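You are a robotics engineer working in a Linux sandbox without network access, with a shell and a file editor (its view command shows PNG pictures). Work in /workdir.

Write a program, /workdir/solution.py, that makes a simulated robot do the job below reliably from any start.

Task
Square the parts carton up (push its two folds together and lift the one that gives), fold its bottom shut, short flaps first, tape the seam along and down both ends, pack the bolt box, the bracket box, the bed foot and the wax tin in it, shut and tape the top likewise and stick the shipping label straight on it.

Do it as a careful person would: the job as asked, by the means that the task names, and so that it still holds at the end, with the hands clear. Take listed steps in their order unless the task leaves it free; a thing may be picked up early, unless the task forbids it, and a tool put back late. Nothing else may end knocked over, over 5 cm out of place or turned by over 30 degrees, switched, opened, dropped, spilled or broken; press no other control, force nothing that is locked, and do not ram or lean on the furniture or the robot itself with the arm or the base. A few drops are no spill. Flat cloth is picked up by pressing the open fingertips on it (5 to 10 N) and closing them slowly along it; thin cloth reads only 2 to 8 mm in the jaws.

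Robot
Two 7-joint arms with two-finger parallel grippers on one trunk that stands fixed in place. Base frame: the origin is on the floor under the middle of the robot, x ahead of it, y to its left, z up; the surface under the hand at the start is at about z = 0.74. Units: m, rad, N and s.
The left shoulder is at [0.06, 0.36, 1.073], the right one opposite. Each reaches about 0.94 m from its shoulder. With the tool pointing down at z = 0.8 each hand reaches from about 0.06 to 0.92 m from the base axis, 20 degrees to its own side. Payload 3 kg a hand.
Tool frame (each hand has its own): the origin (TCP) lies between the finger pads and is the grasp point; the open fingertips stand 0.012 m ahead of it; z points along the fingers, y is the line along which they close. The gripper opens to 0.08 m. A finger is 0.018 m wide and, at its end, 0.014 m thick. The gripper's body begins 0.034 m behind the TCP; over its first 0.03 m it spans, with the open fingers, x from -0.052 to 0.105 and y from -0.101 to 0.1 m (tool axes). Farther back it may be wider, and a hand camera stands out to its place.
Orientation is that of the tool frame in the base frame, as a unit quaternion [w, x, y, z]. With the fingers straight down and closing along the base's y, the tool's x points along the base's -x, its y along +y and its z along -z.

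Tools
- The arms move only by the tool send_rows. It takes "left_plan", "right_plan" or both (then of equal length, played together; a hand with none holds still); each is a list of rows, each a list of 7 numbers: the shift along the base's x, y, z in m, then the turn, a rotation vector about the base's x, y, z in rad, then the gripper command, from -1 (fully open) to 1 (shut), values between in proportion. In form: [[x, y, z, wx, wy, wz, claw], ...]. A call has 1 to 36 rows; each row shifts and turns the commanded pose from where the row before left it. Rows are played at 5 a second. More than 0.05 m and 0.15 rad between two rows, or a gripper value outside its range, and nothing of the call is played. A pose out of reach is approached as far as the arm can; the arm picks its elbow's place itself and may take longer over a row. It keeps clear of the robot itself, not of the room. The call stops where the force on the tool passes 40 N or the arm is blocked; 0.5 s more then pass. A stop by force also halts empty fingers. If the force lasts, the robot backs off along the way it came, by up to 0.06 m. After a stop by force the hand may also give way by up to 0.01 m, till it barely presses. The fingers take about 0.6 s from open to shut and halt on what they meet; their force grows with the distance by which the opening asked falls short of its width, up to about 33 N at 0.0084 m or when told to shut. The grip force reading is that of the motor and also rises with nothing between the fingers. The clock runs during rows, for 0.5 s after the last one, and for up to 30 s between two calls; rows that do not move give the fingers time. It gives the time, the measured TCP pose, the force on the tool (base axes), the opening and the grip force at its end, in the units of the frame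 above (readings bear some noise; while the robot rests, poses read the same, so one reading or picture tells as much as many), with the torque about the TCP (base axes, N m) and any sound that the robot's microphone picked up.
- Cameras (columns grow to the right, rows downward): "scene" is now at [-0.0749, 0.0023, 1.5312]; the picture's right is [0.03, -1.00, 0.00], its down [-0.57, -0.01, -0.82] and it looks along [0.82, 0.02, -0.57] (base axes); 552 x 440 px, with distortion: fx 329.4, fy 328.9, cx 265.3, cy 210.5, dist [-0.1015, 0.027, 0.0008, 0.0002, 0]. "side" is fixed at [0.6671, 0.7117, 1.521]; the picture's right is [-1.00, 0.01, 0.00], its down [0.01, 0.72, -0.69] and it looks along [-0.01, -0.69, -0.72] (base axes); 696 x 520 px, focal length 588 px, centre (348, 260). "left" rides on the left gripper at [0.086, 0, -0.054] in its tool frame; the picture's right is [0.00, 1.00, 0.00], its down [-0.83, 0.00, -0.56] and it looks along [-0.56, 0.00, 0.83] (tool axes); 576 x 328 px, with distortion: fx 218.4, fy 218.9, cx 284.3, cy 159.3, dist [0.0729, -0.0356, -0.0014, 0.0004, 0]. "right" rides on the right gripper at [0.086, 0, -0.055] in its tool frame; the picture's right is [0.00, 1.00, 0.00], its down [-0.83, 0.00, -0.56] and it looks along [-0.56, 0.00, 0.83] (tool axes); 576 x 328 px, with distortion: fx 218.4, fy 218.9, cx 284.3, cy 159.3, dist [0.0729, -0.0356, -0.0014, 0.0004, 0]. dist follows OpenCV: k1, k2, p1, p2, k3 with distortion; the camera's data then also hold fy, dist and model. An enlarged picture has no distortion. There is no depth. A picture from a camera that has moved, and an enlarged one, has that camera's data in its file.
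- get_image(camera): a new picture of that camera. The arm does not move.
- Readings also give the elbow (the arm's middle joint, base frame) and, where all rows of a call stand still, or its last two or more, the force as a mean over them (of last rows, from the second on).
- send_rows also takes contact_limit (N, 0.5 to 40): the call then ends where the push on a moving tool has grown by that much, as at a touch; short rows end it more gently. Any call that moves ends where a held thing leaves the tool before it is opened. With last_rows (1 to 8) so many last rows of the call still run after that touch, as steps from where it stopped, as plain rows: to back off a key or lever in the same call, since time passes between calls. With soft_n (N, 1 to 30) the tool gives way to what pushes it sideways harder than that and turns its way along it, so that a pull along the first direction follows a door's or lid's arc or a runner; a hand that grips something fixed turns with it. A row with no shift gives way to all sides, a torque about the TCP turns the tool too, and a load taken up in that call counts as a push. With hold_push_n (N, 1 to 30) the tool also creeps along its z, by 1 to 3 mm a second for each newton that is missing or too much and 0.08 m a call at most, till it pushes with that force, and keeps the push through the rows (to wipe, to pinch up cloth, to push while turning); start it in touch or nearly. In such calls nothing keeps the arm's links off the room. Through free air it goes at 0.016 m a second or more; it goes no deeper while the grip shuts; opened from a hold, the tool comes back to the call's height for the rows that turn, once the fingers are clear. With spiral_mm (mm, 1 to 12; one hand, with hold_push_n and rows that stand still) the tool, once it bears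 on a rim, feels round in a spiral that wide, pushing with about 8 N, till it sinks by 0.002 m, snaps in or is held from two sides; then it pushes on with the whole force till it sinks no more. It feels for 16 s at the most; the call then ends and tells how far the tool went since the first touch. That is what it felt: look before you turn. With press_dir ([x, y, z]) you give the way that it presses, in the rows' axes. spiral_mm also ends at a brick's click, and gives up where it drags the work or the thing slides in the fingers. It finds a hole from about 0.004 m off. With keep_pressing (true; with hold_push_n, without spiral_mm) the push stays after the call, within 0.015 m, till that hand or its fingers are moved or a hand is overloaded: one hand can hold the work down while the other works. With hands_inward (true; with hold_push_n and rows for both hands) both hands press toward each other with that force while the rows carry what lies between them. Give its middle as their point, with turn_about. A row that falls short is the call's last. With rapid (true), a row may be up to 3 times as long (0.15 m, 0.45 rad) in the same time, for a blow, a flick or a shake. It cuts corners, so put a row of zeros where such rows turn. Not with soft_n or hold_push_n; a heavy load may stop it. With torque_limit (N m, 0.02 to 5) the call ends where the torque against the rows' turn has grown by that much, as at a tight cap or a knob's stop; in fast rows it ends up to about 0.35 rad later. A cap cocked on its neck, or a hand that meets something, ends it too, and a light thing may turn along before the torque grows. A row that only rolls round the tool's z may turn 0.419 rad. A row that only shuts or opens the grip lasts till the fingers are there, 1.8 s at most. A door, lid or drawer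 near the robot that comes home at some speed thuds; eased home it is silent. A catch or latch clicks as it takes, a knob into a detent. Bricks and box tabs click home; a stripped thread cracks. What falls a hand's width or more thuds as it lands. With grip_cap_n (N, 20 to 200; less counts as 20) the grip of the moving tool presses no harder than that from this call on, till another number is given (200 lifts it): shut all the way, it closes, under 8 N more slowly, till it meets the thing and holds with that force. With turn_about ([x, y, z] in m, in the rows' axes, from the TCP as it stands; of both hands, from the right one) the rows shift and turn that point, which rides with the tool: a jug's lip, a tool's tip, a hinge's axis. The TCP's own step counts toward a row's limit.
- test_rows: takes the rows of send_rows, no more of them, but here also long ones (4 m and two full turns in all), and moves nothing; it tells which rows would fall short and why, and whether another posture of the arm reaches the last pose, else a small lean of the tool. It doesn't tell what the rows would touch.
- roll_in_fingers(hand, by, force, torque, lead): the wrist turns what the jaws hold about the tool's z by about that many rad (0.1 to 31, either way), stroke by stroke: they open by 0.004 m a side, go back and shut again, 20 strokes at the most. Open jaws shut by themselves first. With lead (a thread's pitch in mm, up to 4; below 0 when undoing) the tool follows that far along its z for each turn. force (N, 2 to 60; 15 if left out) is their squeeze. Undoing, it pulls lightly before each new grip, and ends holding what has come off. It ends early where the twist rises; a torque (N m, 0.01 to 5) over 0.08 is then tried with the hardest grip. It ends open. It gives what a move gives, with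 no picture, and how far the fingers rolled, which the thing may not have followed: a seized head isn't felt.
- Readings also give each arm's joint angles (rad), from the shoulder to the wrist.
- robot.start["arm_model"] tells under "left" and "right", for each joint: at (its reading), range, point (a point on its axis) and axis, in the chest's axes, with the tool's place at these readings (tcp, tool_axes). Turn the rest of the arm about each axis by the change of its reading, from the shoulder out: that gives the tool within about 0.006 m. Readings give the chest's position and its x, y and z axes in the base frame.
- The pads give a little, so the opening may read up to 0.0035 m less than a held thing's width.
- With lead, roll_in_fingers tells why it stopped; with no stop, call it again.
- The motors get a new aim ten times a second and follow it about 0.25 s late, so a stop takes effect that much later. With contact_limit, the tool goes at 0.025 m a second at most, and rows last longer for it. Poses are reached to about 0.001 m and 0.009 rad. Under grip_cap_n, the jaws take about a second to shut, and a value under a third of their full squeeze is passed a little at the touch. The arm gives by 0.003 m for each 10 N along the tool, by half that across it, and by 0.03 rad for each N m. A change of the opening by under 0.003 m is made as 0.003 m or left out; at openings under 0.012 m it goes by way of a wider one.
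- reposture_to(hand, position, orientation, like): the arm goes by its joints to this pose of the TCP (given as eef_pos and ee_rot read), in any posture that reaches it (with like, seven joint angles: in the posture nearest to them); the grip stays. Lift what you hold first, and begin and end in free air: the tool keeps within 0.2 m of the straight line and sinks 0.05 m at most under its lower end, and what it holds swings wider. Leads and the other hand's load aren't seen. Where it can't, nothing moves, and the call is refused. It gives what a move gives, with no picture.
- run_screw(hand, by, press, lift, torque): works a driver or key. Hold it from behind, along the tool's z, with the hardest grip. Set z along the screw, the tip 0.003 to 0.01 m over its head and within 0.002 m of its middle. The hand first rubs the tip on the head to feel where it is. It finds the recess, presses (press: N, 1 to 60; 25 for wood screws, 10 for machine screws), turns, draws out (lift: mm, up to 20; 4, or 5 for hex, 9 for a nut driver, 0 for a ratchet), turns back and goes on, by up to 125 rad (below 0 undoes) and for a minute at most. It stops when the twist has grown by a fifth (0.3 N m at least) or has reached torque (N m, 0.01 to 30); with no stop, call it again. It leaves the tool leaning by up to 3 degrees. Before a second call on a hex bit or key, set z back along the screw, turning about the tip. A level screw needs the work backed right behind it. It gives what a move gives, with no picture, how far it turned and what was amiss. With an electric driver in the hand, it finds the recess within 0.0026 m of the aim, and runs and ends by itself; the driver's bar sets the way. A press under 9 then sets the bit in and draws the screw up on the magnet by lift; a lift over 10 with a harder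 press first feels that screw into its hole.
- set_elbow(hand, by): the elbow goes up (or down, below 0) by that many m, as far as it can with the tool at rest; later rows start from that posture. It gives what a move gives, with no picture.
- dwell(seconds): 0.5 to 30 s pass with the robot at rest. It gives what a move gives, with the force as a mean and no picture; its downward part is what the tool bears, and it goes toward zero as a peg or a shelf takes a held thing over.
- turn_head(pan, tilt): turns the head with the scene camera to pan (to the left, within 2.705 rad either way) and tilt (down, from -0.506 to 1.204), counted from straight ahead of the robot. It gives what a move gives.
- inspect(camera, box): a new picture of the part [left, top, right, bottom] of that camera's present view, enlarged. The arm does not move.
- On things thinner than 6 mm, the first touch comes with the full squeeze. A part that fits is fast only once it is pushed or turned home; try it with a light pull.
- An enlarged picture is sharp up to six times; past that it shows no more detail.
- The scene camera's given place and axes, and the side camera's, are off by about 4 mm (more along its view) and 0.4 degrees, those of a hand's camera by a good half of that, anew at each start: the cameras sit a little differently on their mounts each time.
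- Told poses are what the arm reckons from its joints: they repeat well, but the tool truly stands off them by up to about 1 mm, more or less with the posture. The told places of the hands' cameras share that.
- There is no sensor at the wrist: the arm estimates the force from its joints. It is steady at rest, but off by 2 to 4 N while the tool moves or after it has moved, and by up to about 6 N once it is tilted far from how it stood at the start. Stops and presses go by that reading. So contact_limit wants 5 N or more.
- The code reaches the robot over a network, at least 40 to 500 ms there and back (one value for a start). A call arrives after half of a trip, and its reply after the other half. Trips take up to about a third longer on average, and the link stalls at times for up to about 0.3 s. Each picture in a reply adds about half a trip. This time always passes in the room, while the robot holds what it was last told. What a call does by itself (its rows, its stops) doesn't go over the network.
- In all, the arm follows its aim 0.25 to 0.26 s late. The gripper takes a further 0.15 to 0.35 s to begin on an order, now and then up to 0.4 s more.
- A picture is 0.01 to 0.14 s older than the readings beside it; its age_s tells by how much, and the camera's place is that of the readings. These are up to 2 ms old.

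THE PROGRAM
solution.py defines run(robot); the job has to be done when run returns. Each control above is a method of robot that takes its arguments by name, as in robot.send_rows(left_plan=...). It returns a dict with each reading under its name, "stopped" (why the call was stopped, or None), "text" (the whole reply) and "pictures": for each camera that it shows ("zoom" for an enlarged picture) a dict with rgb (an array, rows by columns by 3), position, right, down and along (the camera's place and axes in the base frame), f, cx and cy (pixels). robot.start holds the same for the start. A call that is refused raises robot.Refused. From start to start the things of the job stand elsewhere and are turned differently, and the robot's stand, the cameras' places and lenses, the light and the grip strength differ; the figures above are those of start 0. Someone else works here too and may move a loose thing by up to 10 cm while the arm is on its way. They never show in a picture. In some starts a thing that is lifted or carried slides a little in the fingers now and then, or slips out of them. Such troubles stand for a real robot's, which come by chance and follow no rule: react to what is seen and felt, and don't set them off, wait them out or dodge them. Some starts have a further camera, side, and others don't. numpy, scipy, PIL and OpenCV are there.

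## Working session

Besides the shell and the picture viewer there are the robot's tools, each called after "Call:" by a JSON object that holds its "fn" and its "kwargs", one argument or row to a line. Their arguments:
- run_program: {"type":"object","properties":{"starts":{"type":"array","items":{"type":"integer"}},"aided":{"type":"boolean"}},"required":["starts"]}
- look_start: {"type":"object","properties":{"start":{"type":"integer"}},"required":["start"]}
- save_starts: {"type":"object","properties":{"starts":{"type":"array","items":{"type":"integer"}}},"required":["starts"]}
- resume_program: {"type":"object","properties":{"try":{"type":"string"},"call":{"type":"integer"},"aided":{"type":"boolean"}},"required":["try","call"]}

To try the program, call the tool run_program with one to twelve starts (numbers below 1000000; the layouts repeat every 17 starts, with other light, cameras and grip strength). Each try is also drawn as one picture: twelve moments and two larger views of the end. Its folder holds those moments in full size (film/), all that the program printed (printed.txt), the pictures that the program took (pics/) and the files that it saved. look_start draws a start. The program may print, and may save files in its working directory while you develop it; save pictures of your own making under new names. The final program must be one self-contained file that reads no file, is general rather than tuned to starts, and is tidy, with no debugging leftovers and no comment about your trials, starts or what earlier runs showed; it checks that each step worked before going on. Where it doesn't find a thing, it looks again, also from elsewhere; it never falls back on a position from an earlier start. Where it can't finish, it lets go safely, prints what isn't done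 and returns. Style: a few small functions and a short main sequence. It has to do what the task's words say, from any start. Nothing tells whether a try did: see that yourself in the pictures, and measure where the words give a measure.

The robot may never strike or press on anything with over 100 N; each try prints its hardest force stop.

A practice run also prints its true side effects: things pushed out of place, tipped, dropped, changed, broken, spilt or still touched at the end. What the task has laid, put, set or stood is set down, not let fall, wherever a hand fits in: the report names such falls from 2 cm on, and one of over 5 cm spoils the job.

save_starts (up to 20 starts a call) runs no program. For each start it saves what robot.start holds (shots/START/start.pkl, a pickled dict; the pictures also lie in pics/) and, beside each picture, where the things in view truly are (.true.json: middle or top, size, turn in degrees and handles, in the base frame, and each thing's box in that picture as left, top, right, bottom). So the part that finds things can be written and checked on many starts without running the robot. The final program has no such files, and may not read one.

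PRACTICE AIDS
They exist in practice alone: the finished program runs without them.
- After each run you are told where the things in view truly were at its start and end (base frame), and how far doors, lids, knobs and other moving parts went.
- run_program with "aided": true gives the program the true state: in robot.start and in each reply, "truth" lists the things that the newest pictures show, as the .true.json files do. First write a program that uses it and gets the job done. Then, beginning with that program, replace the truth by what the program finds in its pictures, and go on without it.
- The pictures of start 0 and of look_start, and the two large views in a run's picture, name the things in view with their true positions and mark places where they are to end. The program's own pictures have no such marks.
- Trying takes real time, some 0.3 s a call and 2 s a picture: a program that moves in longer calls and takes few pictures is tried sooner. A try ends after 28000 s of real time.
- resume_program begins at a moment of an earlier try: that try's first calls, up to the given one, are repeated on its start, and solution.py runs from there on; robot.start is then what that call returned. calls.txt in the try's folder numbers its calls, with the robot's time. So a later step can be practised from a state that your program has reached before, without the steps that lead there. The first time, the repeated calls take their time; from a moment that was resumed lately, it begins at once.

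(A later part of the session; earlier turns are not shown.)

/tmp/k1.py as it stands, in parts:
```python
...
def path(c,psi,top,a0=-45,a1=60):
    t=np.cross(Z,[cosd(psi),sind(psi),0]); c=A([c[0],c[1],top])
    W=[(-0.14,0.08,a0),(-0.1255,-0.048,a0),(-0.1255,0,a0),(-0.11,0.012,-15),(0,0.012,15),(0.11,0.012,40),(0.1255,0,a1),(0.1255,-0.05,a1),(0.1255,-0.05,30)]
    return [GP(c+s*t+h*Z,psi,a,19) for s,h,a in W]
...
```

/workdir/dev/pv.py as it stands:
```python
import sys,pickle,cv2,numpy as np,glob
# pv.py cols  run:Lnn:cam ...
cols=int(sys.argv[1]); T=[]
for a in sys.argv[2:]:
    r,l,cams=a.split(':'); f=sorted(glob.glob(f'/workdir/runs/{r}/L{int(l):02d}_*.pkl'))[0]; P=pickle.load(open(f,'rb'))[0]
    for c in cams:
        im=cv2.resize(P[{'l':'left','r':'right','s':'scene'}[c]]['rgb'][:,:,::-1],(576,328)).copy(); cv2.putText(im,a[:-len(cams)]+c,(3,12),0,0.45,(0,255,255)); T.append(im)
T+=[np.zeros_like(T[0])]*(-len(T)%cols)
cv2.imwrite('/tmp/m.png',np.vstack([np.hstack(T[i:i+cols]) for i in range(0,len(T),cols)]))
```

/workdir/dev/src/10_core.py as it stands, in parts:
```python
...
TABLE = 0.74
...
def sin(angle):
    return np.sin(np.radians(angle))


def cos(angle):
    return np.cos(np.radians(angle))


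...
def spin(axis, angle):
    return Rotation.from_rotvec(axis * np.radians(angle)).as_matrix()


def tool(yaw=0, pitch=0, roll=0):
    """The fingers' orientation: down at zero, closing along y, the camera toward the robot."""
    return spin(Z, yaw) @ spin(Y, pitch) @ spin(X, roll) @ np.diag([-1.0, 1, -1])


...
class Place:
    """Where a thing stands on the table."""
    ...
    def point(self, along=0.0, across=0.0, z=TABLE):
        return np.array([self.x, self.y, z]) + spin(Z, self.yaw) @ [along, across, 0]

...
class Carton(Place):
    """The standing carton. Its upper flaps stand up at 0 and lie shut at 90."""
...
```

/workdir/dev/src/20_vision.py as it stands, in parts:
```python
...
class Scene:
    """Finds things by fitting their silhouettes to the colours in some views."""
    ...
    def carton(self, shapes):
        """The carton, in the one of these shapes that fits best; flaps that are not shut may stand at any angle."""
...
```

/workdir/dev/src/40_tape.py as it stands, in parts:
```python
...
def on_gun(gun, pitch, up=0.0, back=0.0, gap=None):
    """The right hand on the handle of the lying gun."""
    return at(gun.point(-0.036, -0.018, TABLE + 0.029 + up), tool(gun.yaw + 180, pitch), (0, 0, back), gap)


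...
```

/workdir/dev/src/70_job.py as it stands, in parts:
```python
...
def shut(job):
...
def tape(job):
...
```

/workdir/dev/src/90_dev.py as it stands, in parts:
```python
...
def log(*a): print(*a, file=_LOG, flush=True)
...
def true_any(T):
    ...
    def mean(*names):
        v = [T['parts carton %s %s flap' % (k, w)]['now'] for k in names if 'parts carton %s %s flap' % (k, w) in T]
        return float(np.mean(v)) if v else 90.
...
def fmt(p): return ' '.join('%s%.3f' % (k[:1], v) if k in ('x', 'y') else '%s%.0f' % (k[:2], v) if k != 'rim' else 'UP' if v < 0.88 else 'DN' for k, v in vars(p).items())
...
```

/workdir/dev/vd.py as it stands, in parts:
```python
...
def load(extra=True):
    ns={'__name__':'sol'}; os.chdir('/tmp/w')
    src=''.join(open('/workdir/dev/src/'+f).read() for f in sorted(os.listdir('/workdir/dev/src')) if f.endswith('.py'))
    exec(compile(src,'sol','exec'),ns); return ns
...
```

View /tmp/m.png

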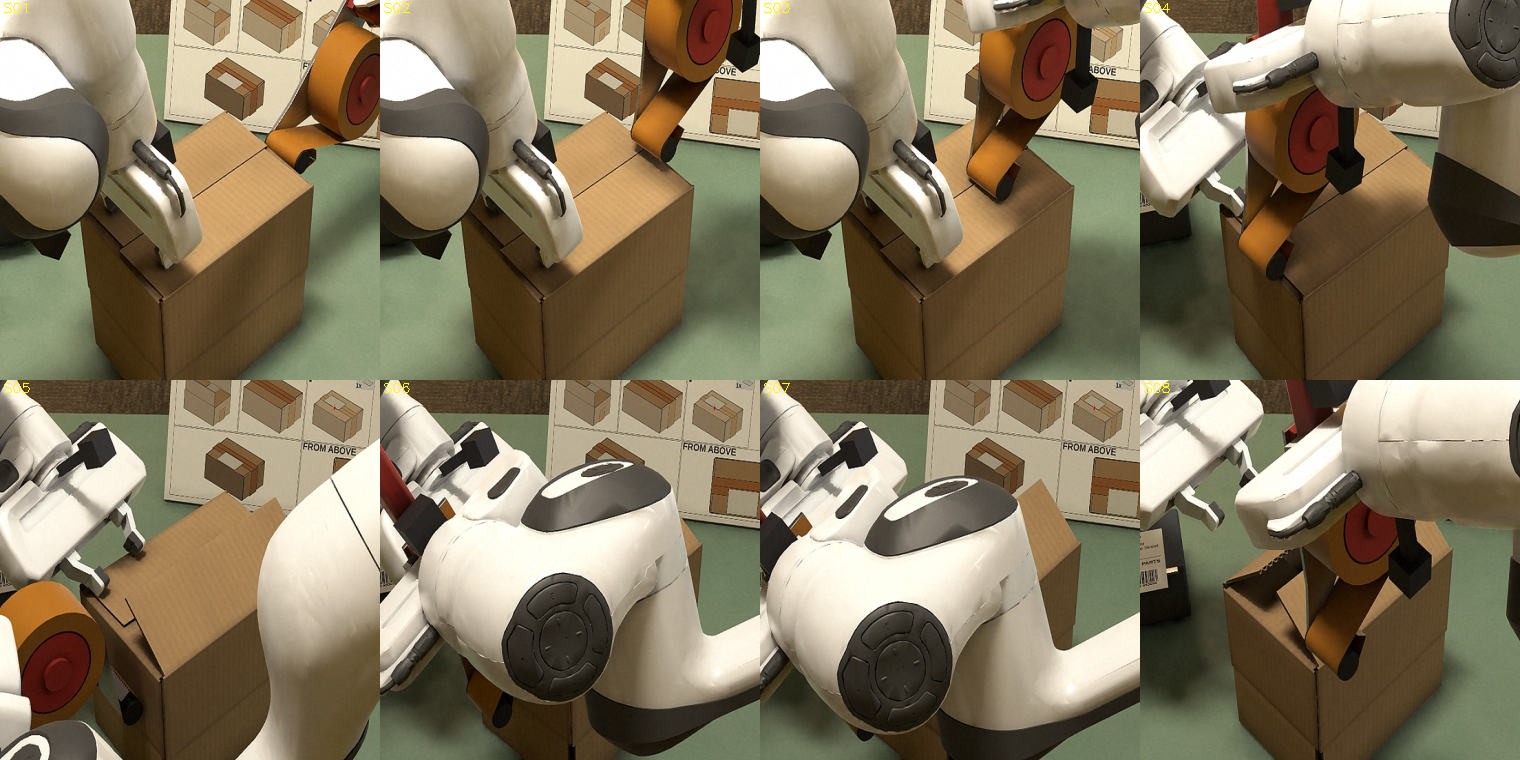

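```bash
cd /workdir; cat dev/vd.py; cat /tmp/w/zoom.py; cat > /tmp/w/b1.py <<'E'
import sys; sys.path.insert(0,'/workdir/dev'); import vd,glob; globals().update(vd.load())
for f in sorted(glob.glob('/workdir/runs/04[6-9]*/L*tape.pkl')):
    d=pickle.load(open(f,'rb')); P,T,H=d[:3]
    if not('left' in P and 'right' in P) or 'parts carton' not in T or H['left'][0][2]<1.2: continue
    c=true_any(T)
    if c.long_flaps>80: continue
    s=Scene([P['left'],P['right']]); e=s.carton([Carton(0,0,0,c.rim,40,95)])
    if e: print(f[14:-4],fmt(c),(1e3*(e.point()-c.point())@spin(Z,c.yaw))[:2].round(1),round(e.yaw-c.yaw,1),e.long_flaps,e.short_flaps)
E
python3 /tmp/w/b1.py
```

```text
import sys,pickle,glob,cv2,numpy as np,os,re
sys.path.insert(0,'/workdir/dev'); import layouts
def load(extra=True):
    ns={'__name__':'sol'}; os.chdir('/tmp/w')
    src=''.join(open('/workdir/dev/src/'+f).read() for f in sorted(os.listdir('/workdir/dev/src')) if f.endswith('.py'))
    exec(compile(src,'sol','exec'),ns); return ns
def shots(ns=range(200)):
    for n in ns:
        if os.path.exists(f'/workdir/shots/{n}/start.pkl'):
            s=pickle.load(open(f'/workdir/shots/{n}/start.pkl','rb')); yield 's%d'%n,s['pictures'],layouts.things(n),'start'
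def looks(pat):
    for f in sorted(glob.glob(f'/workdir/runs/{pat}.pkl')):
        d=pickle.load(open(f,'rb')); m=re.search(r'(\d+_start\d+)/L(\d+)',f); yield '%s:%d'%(m[1],int(m[2])),d[0],d[1],d[3] if len(d)>3 else '?'
import sys; sys.path.insert(0,'/workdir/dev'); exec(open('/tmp/w/ov.py').read().split("if sys.argv[0].endswith('ov.py')")[0])
# zoom.py cols size run:L:cam[:along,across,dz]
tiles=[]; cols=int(sys.argv[1]); half=float(sys.argv[2])
for a in sys.argv[3:]:
    r,l,c,*o=a.split(':'); P,T=getPT(r+':'+l); p=P[{'l':'left','r':'right'}[c]]; ct=true_any(T); al,ac,dz=map(float,o[0].split(',')) if o else (0,0,-0.03)
    pt=ct.point(al,ac,ct.rim+dz); u,w=project(p,pt); k=half*p['f']/((pt-p['position'])@p['along'])
    im=cv2.resize(cv2.getRectSubPix(p['rgb'][:,:,::-1].copy(),(int(2*k),int(2*k)),(float(u),float(w))),(280,280),interpolation=cv2.INTER_CUBIC)[::-1,::-1].copy()
    cv2.putText(im,a[4:].replace('start','')[:12],(3,12),0,0.45,(0,255,255)); tiles.append(im)
tiles+=[np.zeros_like(tiles[0])]*(-len(tiles)%cols)
cv2.imwrite('/tmp/m.png',np.vstack([np.hstack(tiles[i:i+cols]) for i in range(0,len(tiles),cols)]))
049_start17/L16_tape x0.669 y0.044 ya-44 DN lo53 sh93 sk-2 [-4.8  2. ] -0.2 56.0 81.0
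```

```bash
cd /workdir; cat > /tmp/w/b1.py <<'E'
import sys; sys.path.insert(0,'/workdir/dev'); import vd,glob; globals().update(vd.load())
for f in sorted(glob.glob('/workdir/runs/04[5-9]*/L*shut.pkl')+glob.glob('/workdir/runs/04[5-9]*/L*tape.pkl')):
    d=pickle.load(open(f,'rb')); P,T,H=d[:3]
    if not('left' in P and 'right' in P) or 'parts carton' not in T or H['left'][0][2]<1.12: continue
    c=true_any(T)
    if not 20<c.long_flaps<80: continue
    s=Scene([P['left'],P['right']]); e=s.carton([Carton(0,0,0,c.rim,40,95)])
    if e: print(f[14:-4],'%.2f'%H['left'][0][2],fmt(c),(1e3*(e.point()-c.point())@spin(Z,c.yaw))[:2].round(1),round(e.yaw-c.yaw,1),e.long_flaps,e.short_flaps)
E
python3 /tmp/w/b1.py; python3 /tmp/w/zoom.py 5 0.15 049_start17:26:r:0,0,0 049_start17:26:l:0,0,0 049_start17:57:r:0,0,0 049_start20:14:r:0,0,0 049_start20:40:r:0,0,0; ls runs/049_start17 | grep pkl | tr '\n' ' '
```

```text
049_start17/L12_shut 1.21 x0.659 y0.047 ya-47 DN lo47 sh93 sk-3 [-8.6 -0.1] 0.5 50.0 79.0
049_start17/L16_tape 1.21 x0.669 y0.044 ya-44 DN lo53 sh93 sk-2 [-4.8  2. ] -0.2 56.0 81.0
049_start17/L42_shut 1.21 x0.667 y0.050 ya-45 UP lo37 sh92 sk-2 [-1.5  0.7] 0.0 40 89.0
049_start20/L10_shut 1.21 x0.659 y0.045 ya-49 DN lo47 sh94 sk-3 [1.8 2.5] 0.2 52.0 97.0
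049_start20/L30_shut 1.21 x0.662 y0.040 ya-44 UP lo36 sh93 sk-3 [3.8 0. ] -1.0 40 97.0
L01_lay_out.pkl L02_lay_out.pkl L03_lay_out.pkl L04_gather.pkl L05_gather.pkl L06_gather.pkl L07_gather.pkl L08_square.pkl L09_square.pkl L10_stand.pkl L11_shut.pkl L12_shut.pkl L13_tape.pkl L14_tape.pkl L15_tape.pkl L16_tape.pkl L17_tape.pkl L18_tape.pkl L19_tape.pkl L20_tape.pkl L21_tape.pkl L22_tape.pkl L23_tape.pkl L24_tape.pkl L25_tape.pkl L26_tape.pkl L27_tape.pkl L28_turn.pkl L29_turn.pkl L30_spread.pkl L31_spread.pkl L32_spread.pkl L33_packbol.pkl L34_packbol.pkl L35_packbra.pkl L36_packbra.pkl L37_packbed.pkl L38_packbed.pkl L39_packwax.pkl L40_packwax.pkl L41_shut.pkl L42_shut.pkl L43_tape.pkl L44_tape.pkl L45_tape.pkl L46_tape.pkl L47_tape.pkl L48_tape.pkl L49_tape.pkl L50_tape.pkl L51_tape.pkl L52_tape.pkl L53_tape.pkl L54_tape.pkl L55_tape.pkl L56_tape.pkl L57_tape.pkl L58_tape.pkl L59_label.pkl L60_label.pkl L61_label.pkl L62_label.pkl 
```

View /tmp/m.png

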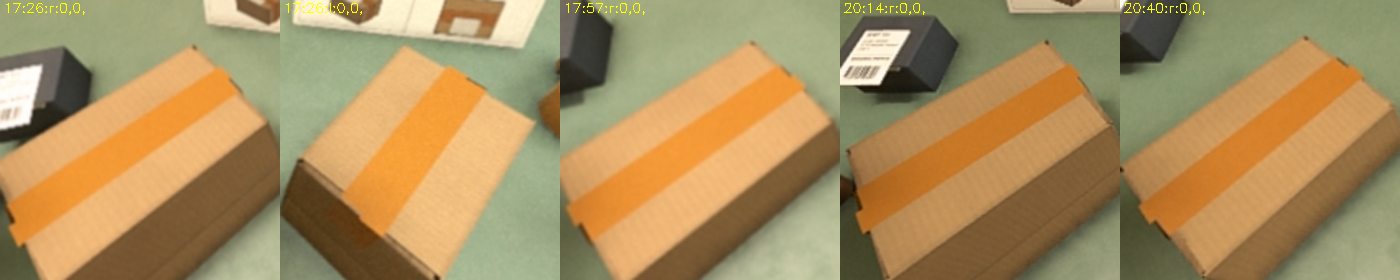

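```bash
cd /workdir; python3 dev/pv.py 2 049_start17:13:r 049_start17:14:r 049_start20:12:r 049_start20:33:r; grep -l "tool(90, -6" runs/*/solution.py | while read f; do echo $f $(grep -o "tool(90, -6[0-9])" $f) $(grep -o "on_gun(gun, [0-9]*" $f | sort | uniq -c | tr '\n' ' '); done
```

```text
runs/033_start14/solution.py tool(90, -64) 1 on_gun(gun, 9 on_gun(gun, 23 4 on_gun(gun, 26
runs/034_start14/solution.py tool(90, -63) 1 on_gun(gun, 4 on_gun(gun, 23 4 on_gun(gun, 26
runs/035_start14/solution.py tool(90, -63) 1 on_gun(gun, 4 on_gun(gun, 23 4 on_gun(gun, 26
runs/036_start14/solution.py tool(90, -63) 1 on_gun(gun, 4 on_gun(gun, 23 4 on_gun(gun, 26
runs/037_start14/solution.py tool(90, -63) 1 on_gun(gun, 4 on_gun(gun, 23 4 on_gun(gun, 26
runs/038_start14/solution.py tool(90, -63) 1 on_gun(gun, 4 on_gun(gun, 23 4 on_gun(gun, 26
runs/039_start14/solution.py tool(90, -63) 1 on_gun(gun, 5 on_gun(gun, 23 5 on_gun(gun, 27
runs/040_start14/solution.py tool(90, -63) 1 on_gun(gun, 5 on_gun(gun, 23 5 on_gun(gun, 27
runs/041_start14/solution.py tool(90, -63) 1 on_gun(gun, 5 on_gun(gun, 23 5 on_gun(gun, 27
runs/042_start14/solution.py tool(90, -63) 1 on_gun(gun, 5 on_gun(gun, 23 5 on_gun(gun, 27
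runs/043_start14/solution.py tool(90, -63) 1 on_gun(gun, 5 on_gun(gun, 23 5 on_gun(gun, 27
runs/044_start14/solution.py tool(90, -63) 1 on_gun(gun, 5 on_gun(gun, 23 5 on_gun(gun, 27
runs/045_start14/solution.py tool(90, -63) 1 on_gun(gun, 5 on_gun(gun, 23 5 on_gun(gun, 27
runs/046_start14/solution.py tool(90, -63) 1 on_gun(gun, 5 on_gun(gun, 23 5 on_gun(gun, 27
runs/047_start1/solution.py tool(90, -63) 1 on_gun(gun, 6 on_gun(gun, 23 5 on_gun(gun, 27
runs/047_start10/solution.py tool(90, -63) 1 on_gun(gun, 6 on_gun(gun, 23 5 on_gun(gun, 27
runs/047_start14/solution.py tool(90, -63) 1 on_gun(gun, 6 on_gun(gun, 23 5 on_gun(gun, 27
runs/047_start7/solution.py tool(90, -63) 1 on_gun(gun, 6 on_gun(gun, 23 5 on_gun(gun, 27
runs/049_start17/solution.py tool(90, -63) 1 on_gun(gun, 6 on_gun(gun, 23 5 on_gun(gun, 27
runs/049_start20/solution.py tool(90, -63) 1 on_gun(gun, 6 on_gun(gun, 23 5 on_gun(gun, 27
runs/050_start17/solution.py tool(90, -63) 1 on_gun(gun, 6 on_gun(gun, 23 5 on_gun(gun, 27
```

View /tmp/m.png

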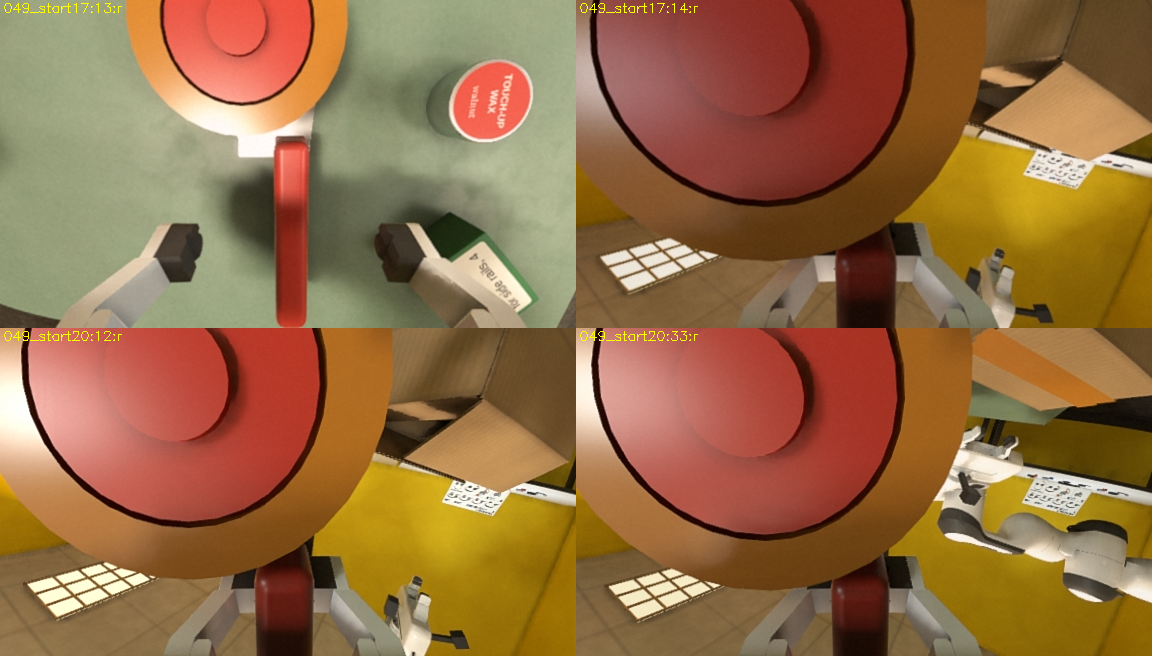

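```bash
cd /workdir; grep -h "tape_down" runs/049*/log.txt; cat > /tmp/w/r1.py <<'E'
import sys; sys.path.insert(0,'/workdir/dev'); import vd,glob; globals().update(vd.load())
from scipy.optimize import minimize
np.set_printoptions(precision=1,suppress=True,linewidth=200)
def prep(P):
    lens=np.array([[P['f'],0,P['cx']],[0,P['fy'],P['cy']],[0,0,1]]); M=lens@[P['right'],P['down'],P['along']]
    rgb=cv2.undistort(P['rgb'],lens,np.array(P['dist'],float)); red=np.log(cv2.GaussianBlur(rgb.astype(np.float32),(0,0),0.6)+8)[...,0]
    dark=cv2.morphologyEx(red,cv2.MORPH_BLACKHAT,np.ones((13,13)))
    return rgb,dark,M,np.array(P['position'])
def ring(p,R,v,r=0.039):
    slide,sag,dy,dz=v
    on=on_gun(Place(0,0),23+sag); a=np.arange(0,360,5)
    pts=np.c_[0.035+slide+r*cos(a),0.009+dy+r*sin(a),TABLE+0.057+dz+0*a]
    return p+(pts-on.p)@on.R@R.T
tiles=[]
for f in sorted(glob.glob('/workdir/runs/049*/L*tape.pkl')):
    d=pickle.load(open(f,'rb')); P,T,H=d[:3]; x=T.get('red tape gun')
    if not x or x['centre'][2]<0.9: continue
    p,R,g=H['right']; fr=R@tool(90,-67).T; c=1e3*fr.T@(np.array(x['centre'])-p); h=1e3*fr.T@(np.array(x['handles'][0])-p)
    rgb,dark,M,pos=prep(P['right']); dist=cv2.distanceTransform((dark<0.6).astype(np.uint8),cv2.DIST_L2,5)
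    def uv(v,r=0.039):
        q=(ring(p,R,v,r)-pos)@M.T; return (q[:,:2]/q[:,2:]).astype(np.float32)
    def cost(v,r=0.039): return np.minimum(cv2.remap(dist,uv(v,r)[None],None,cv2.INTER_LINEAR,borderValue=3),30).mean()
    o=minimize(lambda w:cost([w[0]*1e-3,0,w[1]*1e-3,w[2]*1e-3]),[0,0,0],method='Nelder-Mead',options=dict(initial_simplex=np.r_[np.zeros((1,3)),3*np.eye(3)]))
    print(f[14:-4],'true slide %.1f sag %.1f'%(-(c[2]+h[2])/2+11,np.degrees(np.arctan2(h[1]-c[1],h[2]-c[2]))),c,h,'fit',o.x,round(o.fun,2))
    if len(tiles)<2 or 'L33' in f or 'L12' in f:
        im=np.dstack([np.uint8(np.clip(dark*200,0,255))]*3)
        for u in uv([0,0,0,0]): cv2.circle(im,tuple(u.astype(int)),2,(0,0,255))
        for u in uv([o.x[0]*1e-3,0,o.x[1]*1e-3,o.x[2]*1e-3]): cv2.circle(im,tuple(u.astype(int)),2,(0,255,0))
        tiles.append(im)
cv2.imwrite('/tmp/m.png',np.vstack([np.hstack(tiles[:2]),np.hstack(tiles[2:4])]))
E
python3 /tmp/w/r1.py
```

```text
   tape_down_ends 0.43 0.43 0.42 0.39 0.76 0.07 0.02 -0.02
   tape_down_ends 0.40 0.42 0.42 0.39 0.77 0.79 0.79 0.48
   tape_down_ends 0.42 0.40 0.39 0.45 0.66 0.05 -0.01 0.20
   tape_down_ends 0.42 0.39 0.38 0.43 0.73 0.07 0.01 0.19
   tape_down_ends 0.42 0.39 0.39 0.44 0.66 0.51 0.48 0.14
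   tape_down_ends 0.52 0.51 0.52 0.20 0.61 0.80 0.75 0.78
   tape_down_ends 0.01 0.00 0.20 0.51 -0.11 0.80 0.06 -0.03
   tape_down_ends 0.47 0.46 0.48 0.50 -0.17 0.73 0.00 0.01
049_start17/L14_tape true slide -2.5 sag -0.4 [ 17.6  -0.3 -33.1] [-0.1 -0.9 60. ] fit [-0.6 -0.7 -4.6] 1.12
049_start17/L15_tape true slide -1.1 sag 0.3 [ 17.2  -0.6 -34.3] [ 0.6 -0.1 58.5] fit [ 0.2 -0.8 -4.4] 1.16
049_start17/L18_tape true slide -2.3 sag -0.7 [ 17.9   0.7 -33.6] [ 0.6 -0.5 60.2] fit [-0.2 -0.4 -5.3] 1.12
049_start17/L19_tape true slide -1.6 sag -0.9 [ 17.3   0.3 -34.2] [ 0.6 -1.2 59.4] fit [ 0.5 -0.7 -5.2] 1.12
049_start17/L24_tape true slide -1.8 sag -0.2 [ 17.1   0.  -34. ] [ 0.4 -0.3 59.6] fit [-0.  -0.5 -5. ] 1.12
049_start17/L25_tape true slide -1.4 sag 0.2 [ 17.1  -0.2 -34.4] [ 0.7  0.1 59.1] fit [ 0.7 -1.  -4.7] 1.21
049_start17/L44_tape true slide -1.8 sag -0.2 [ 17.7  -1.  -33.8] [ 0.1 -1.4 59.3] fit [ 0.1 -0.5 -4.3] 1.12
049_start17/L45_tape true slide -2.4 sag -0.1 [ 17.6  -0.7 -33. ] [ 0.9 -0.8 59.9] fit [-0.3 -1.3 -3.6] 1.12
049_start17/L50_tape true slide -1.4 sag 0.3 [ 17.5  -0.1 -34. ] [ 0.2  0.4 58.8] fit [ 1.  -0.8 -3.5] 1.21
049_start17/L51_tape true slide -1.7 sag 0.7 [ 17.5  -1.2 -33.8] [ 0.2 -0.1 59.2] fit [ 1.  -0.8 -3.4] 1.21
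049_start17/L56_tape true slide -3.1 sag 0.0 [ 17.8   0.1 -32.4] [-0.5  0.1 60.6] fit [ 1.7 -1.  -0. ] 2.93
049_start20/L12_tape true slide 3.1 sag -0.0 [ 17.1  -0.5 -39.1] [-0.1 -0.6 55. ] fit [ 0.6  2.5 -7.9] 1.12
049_start20/L13_tape true slide 2.3 sag -0.4 [ 16.9  -0.  -38.2] [-0.1 -0.6 55.6] fit [ 0.8  2.2 -9.6] 1.12
049_start20/L32_tape true slide 3.1 sag 0.3 [ 17.2  -0.3 -39.2] [-0.7  0.2 55. ] fit [ 1.   2.6 -8.2] 1.12
049_start20/L33_tape true slide 0.7 sag 2.2 [ 16.7  -1.6 -36.1] [-0.   1.9 56.8] fit [-2.5  1.4 -5.3] 1.04
049_start20/L38_tape true slide 2.1 sag 0.2 [ 17.1  -1.4 -37.6] [-0.8 -1.  55.5] fit [-0.1  1.7 -6.7] 1.12
049_start20/L39_tape true slide 1.6 sag 0.1 [ 17.2  -1.4 -37. ] [-0.2 -1.2 55.8] fit [-1.4  2.4 -8.3] 1.07
```

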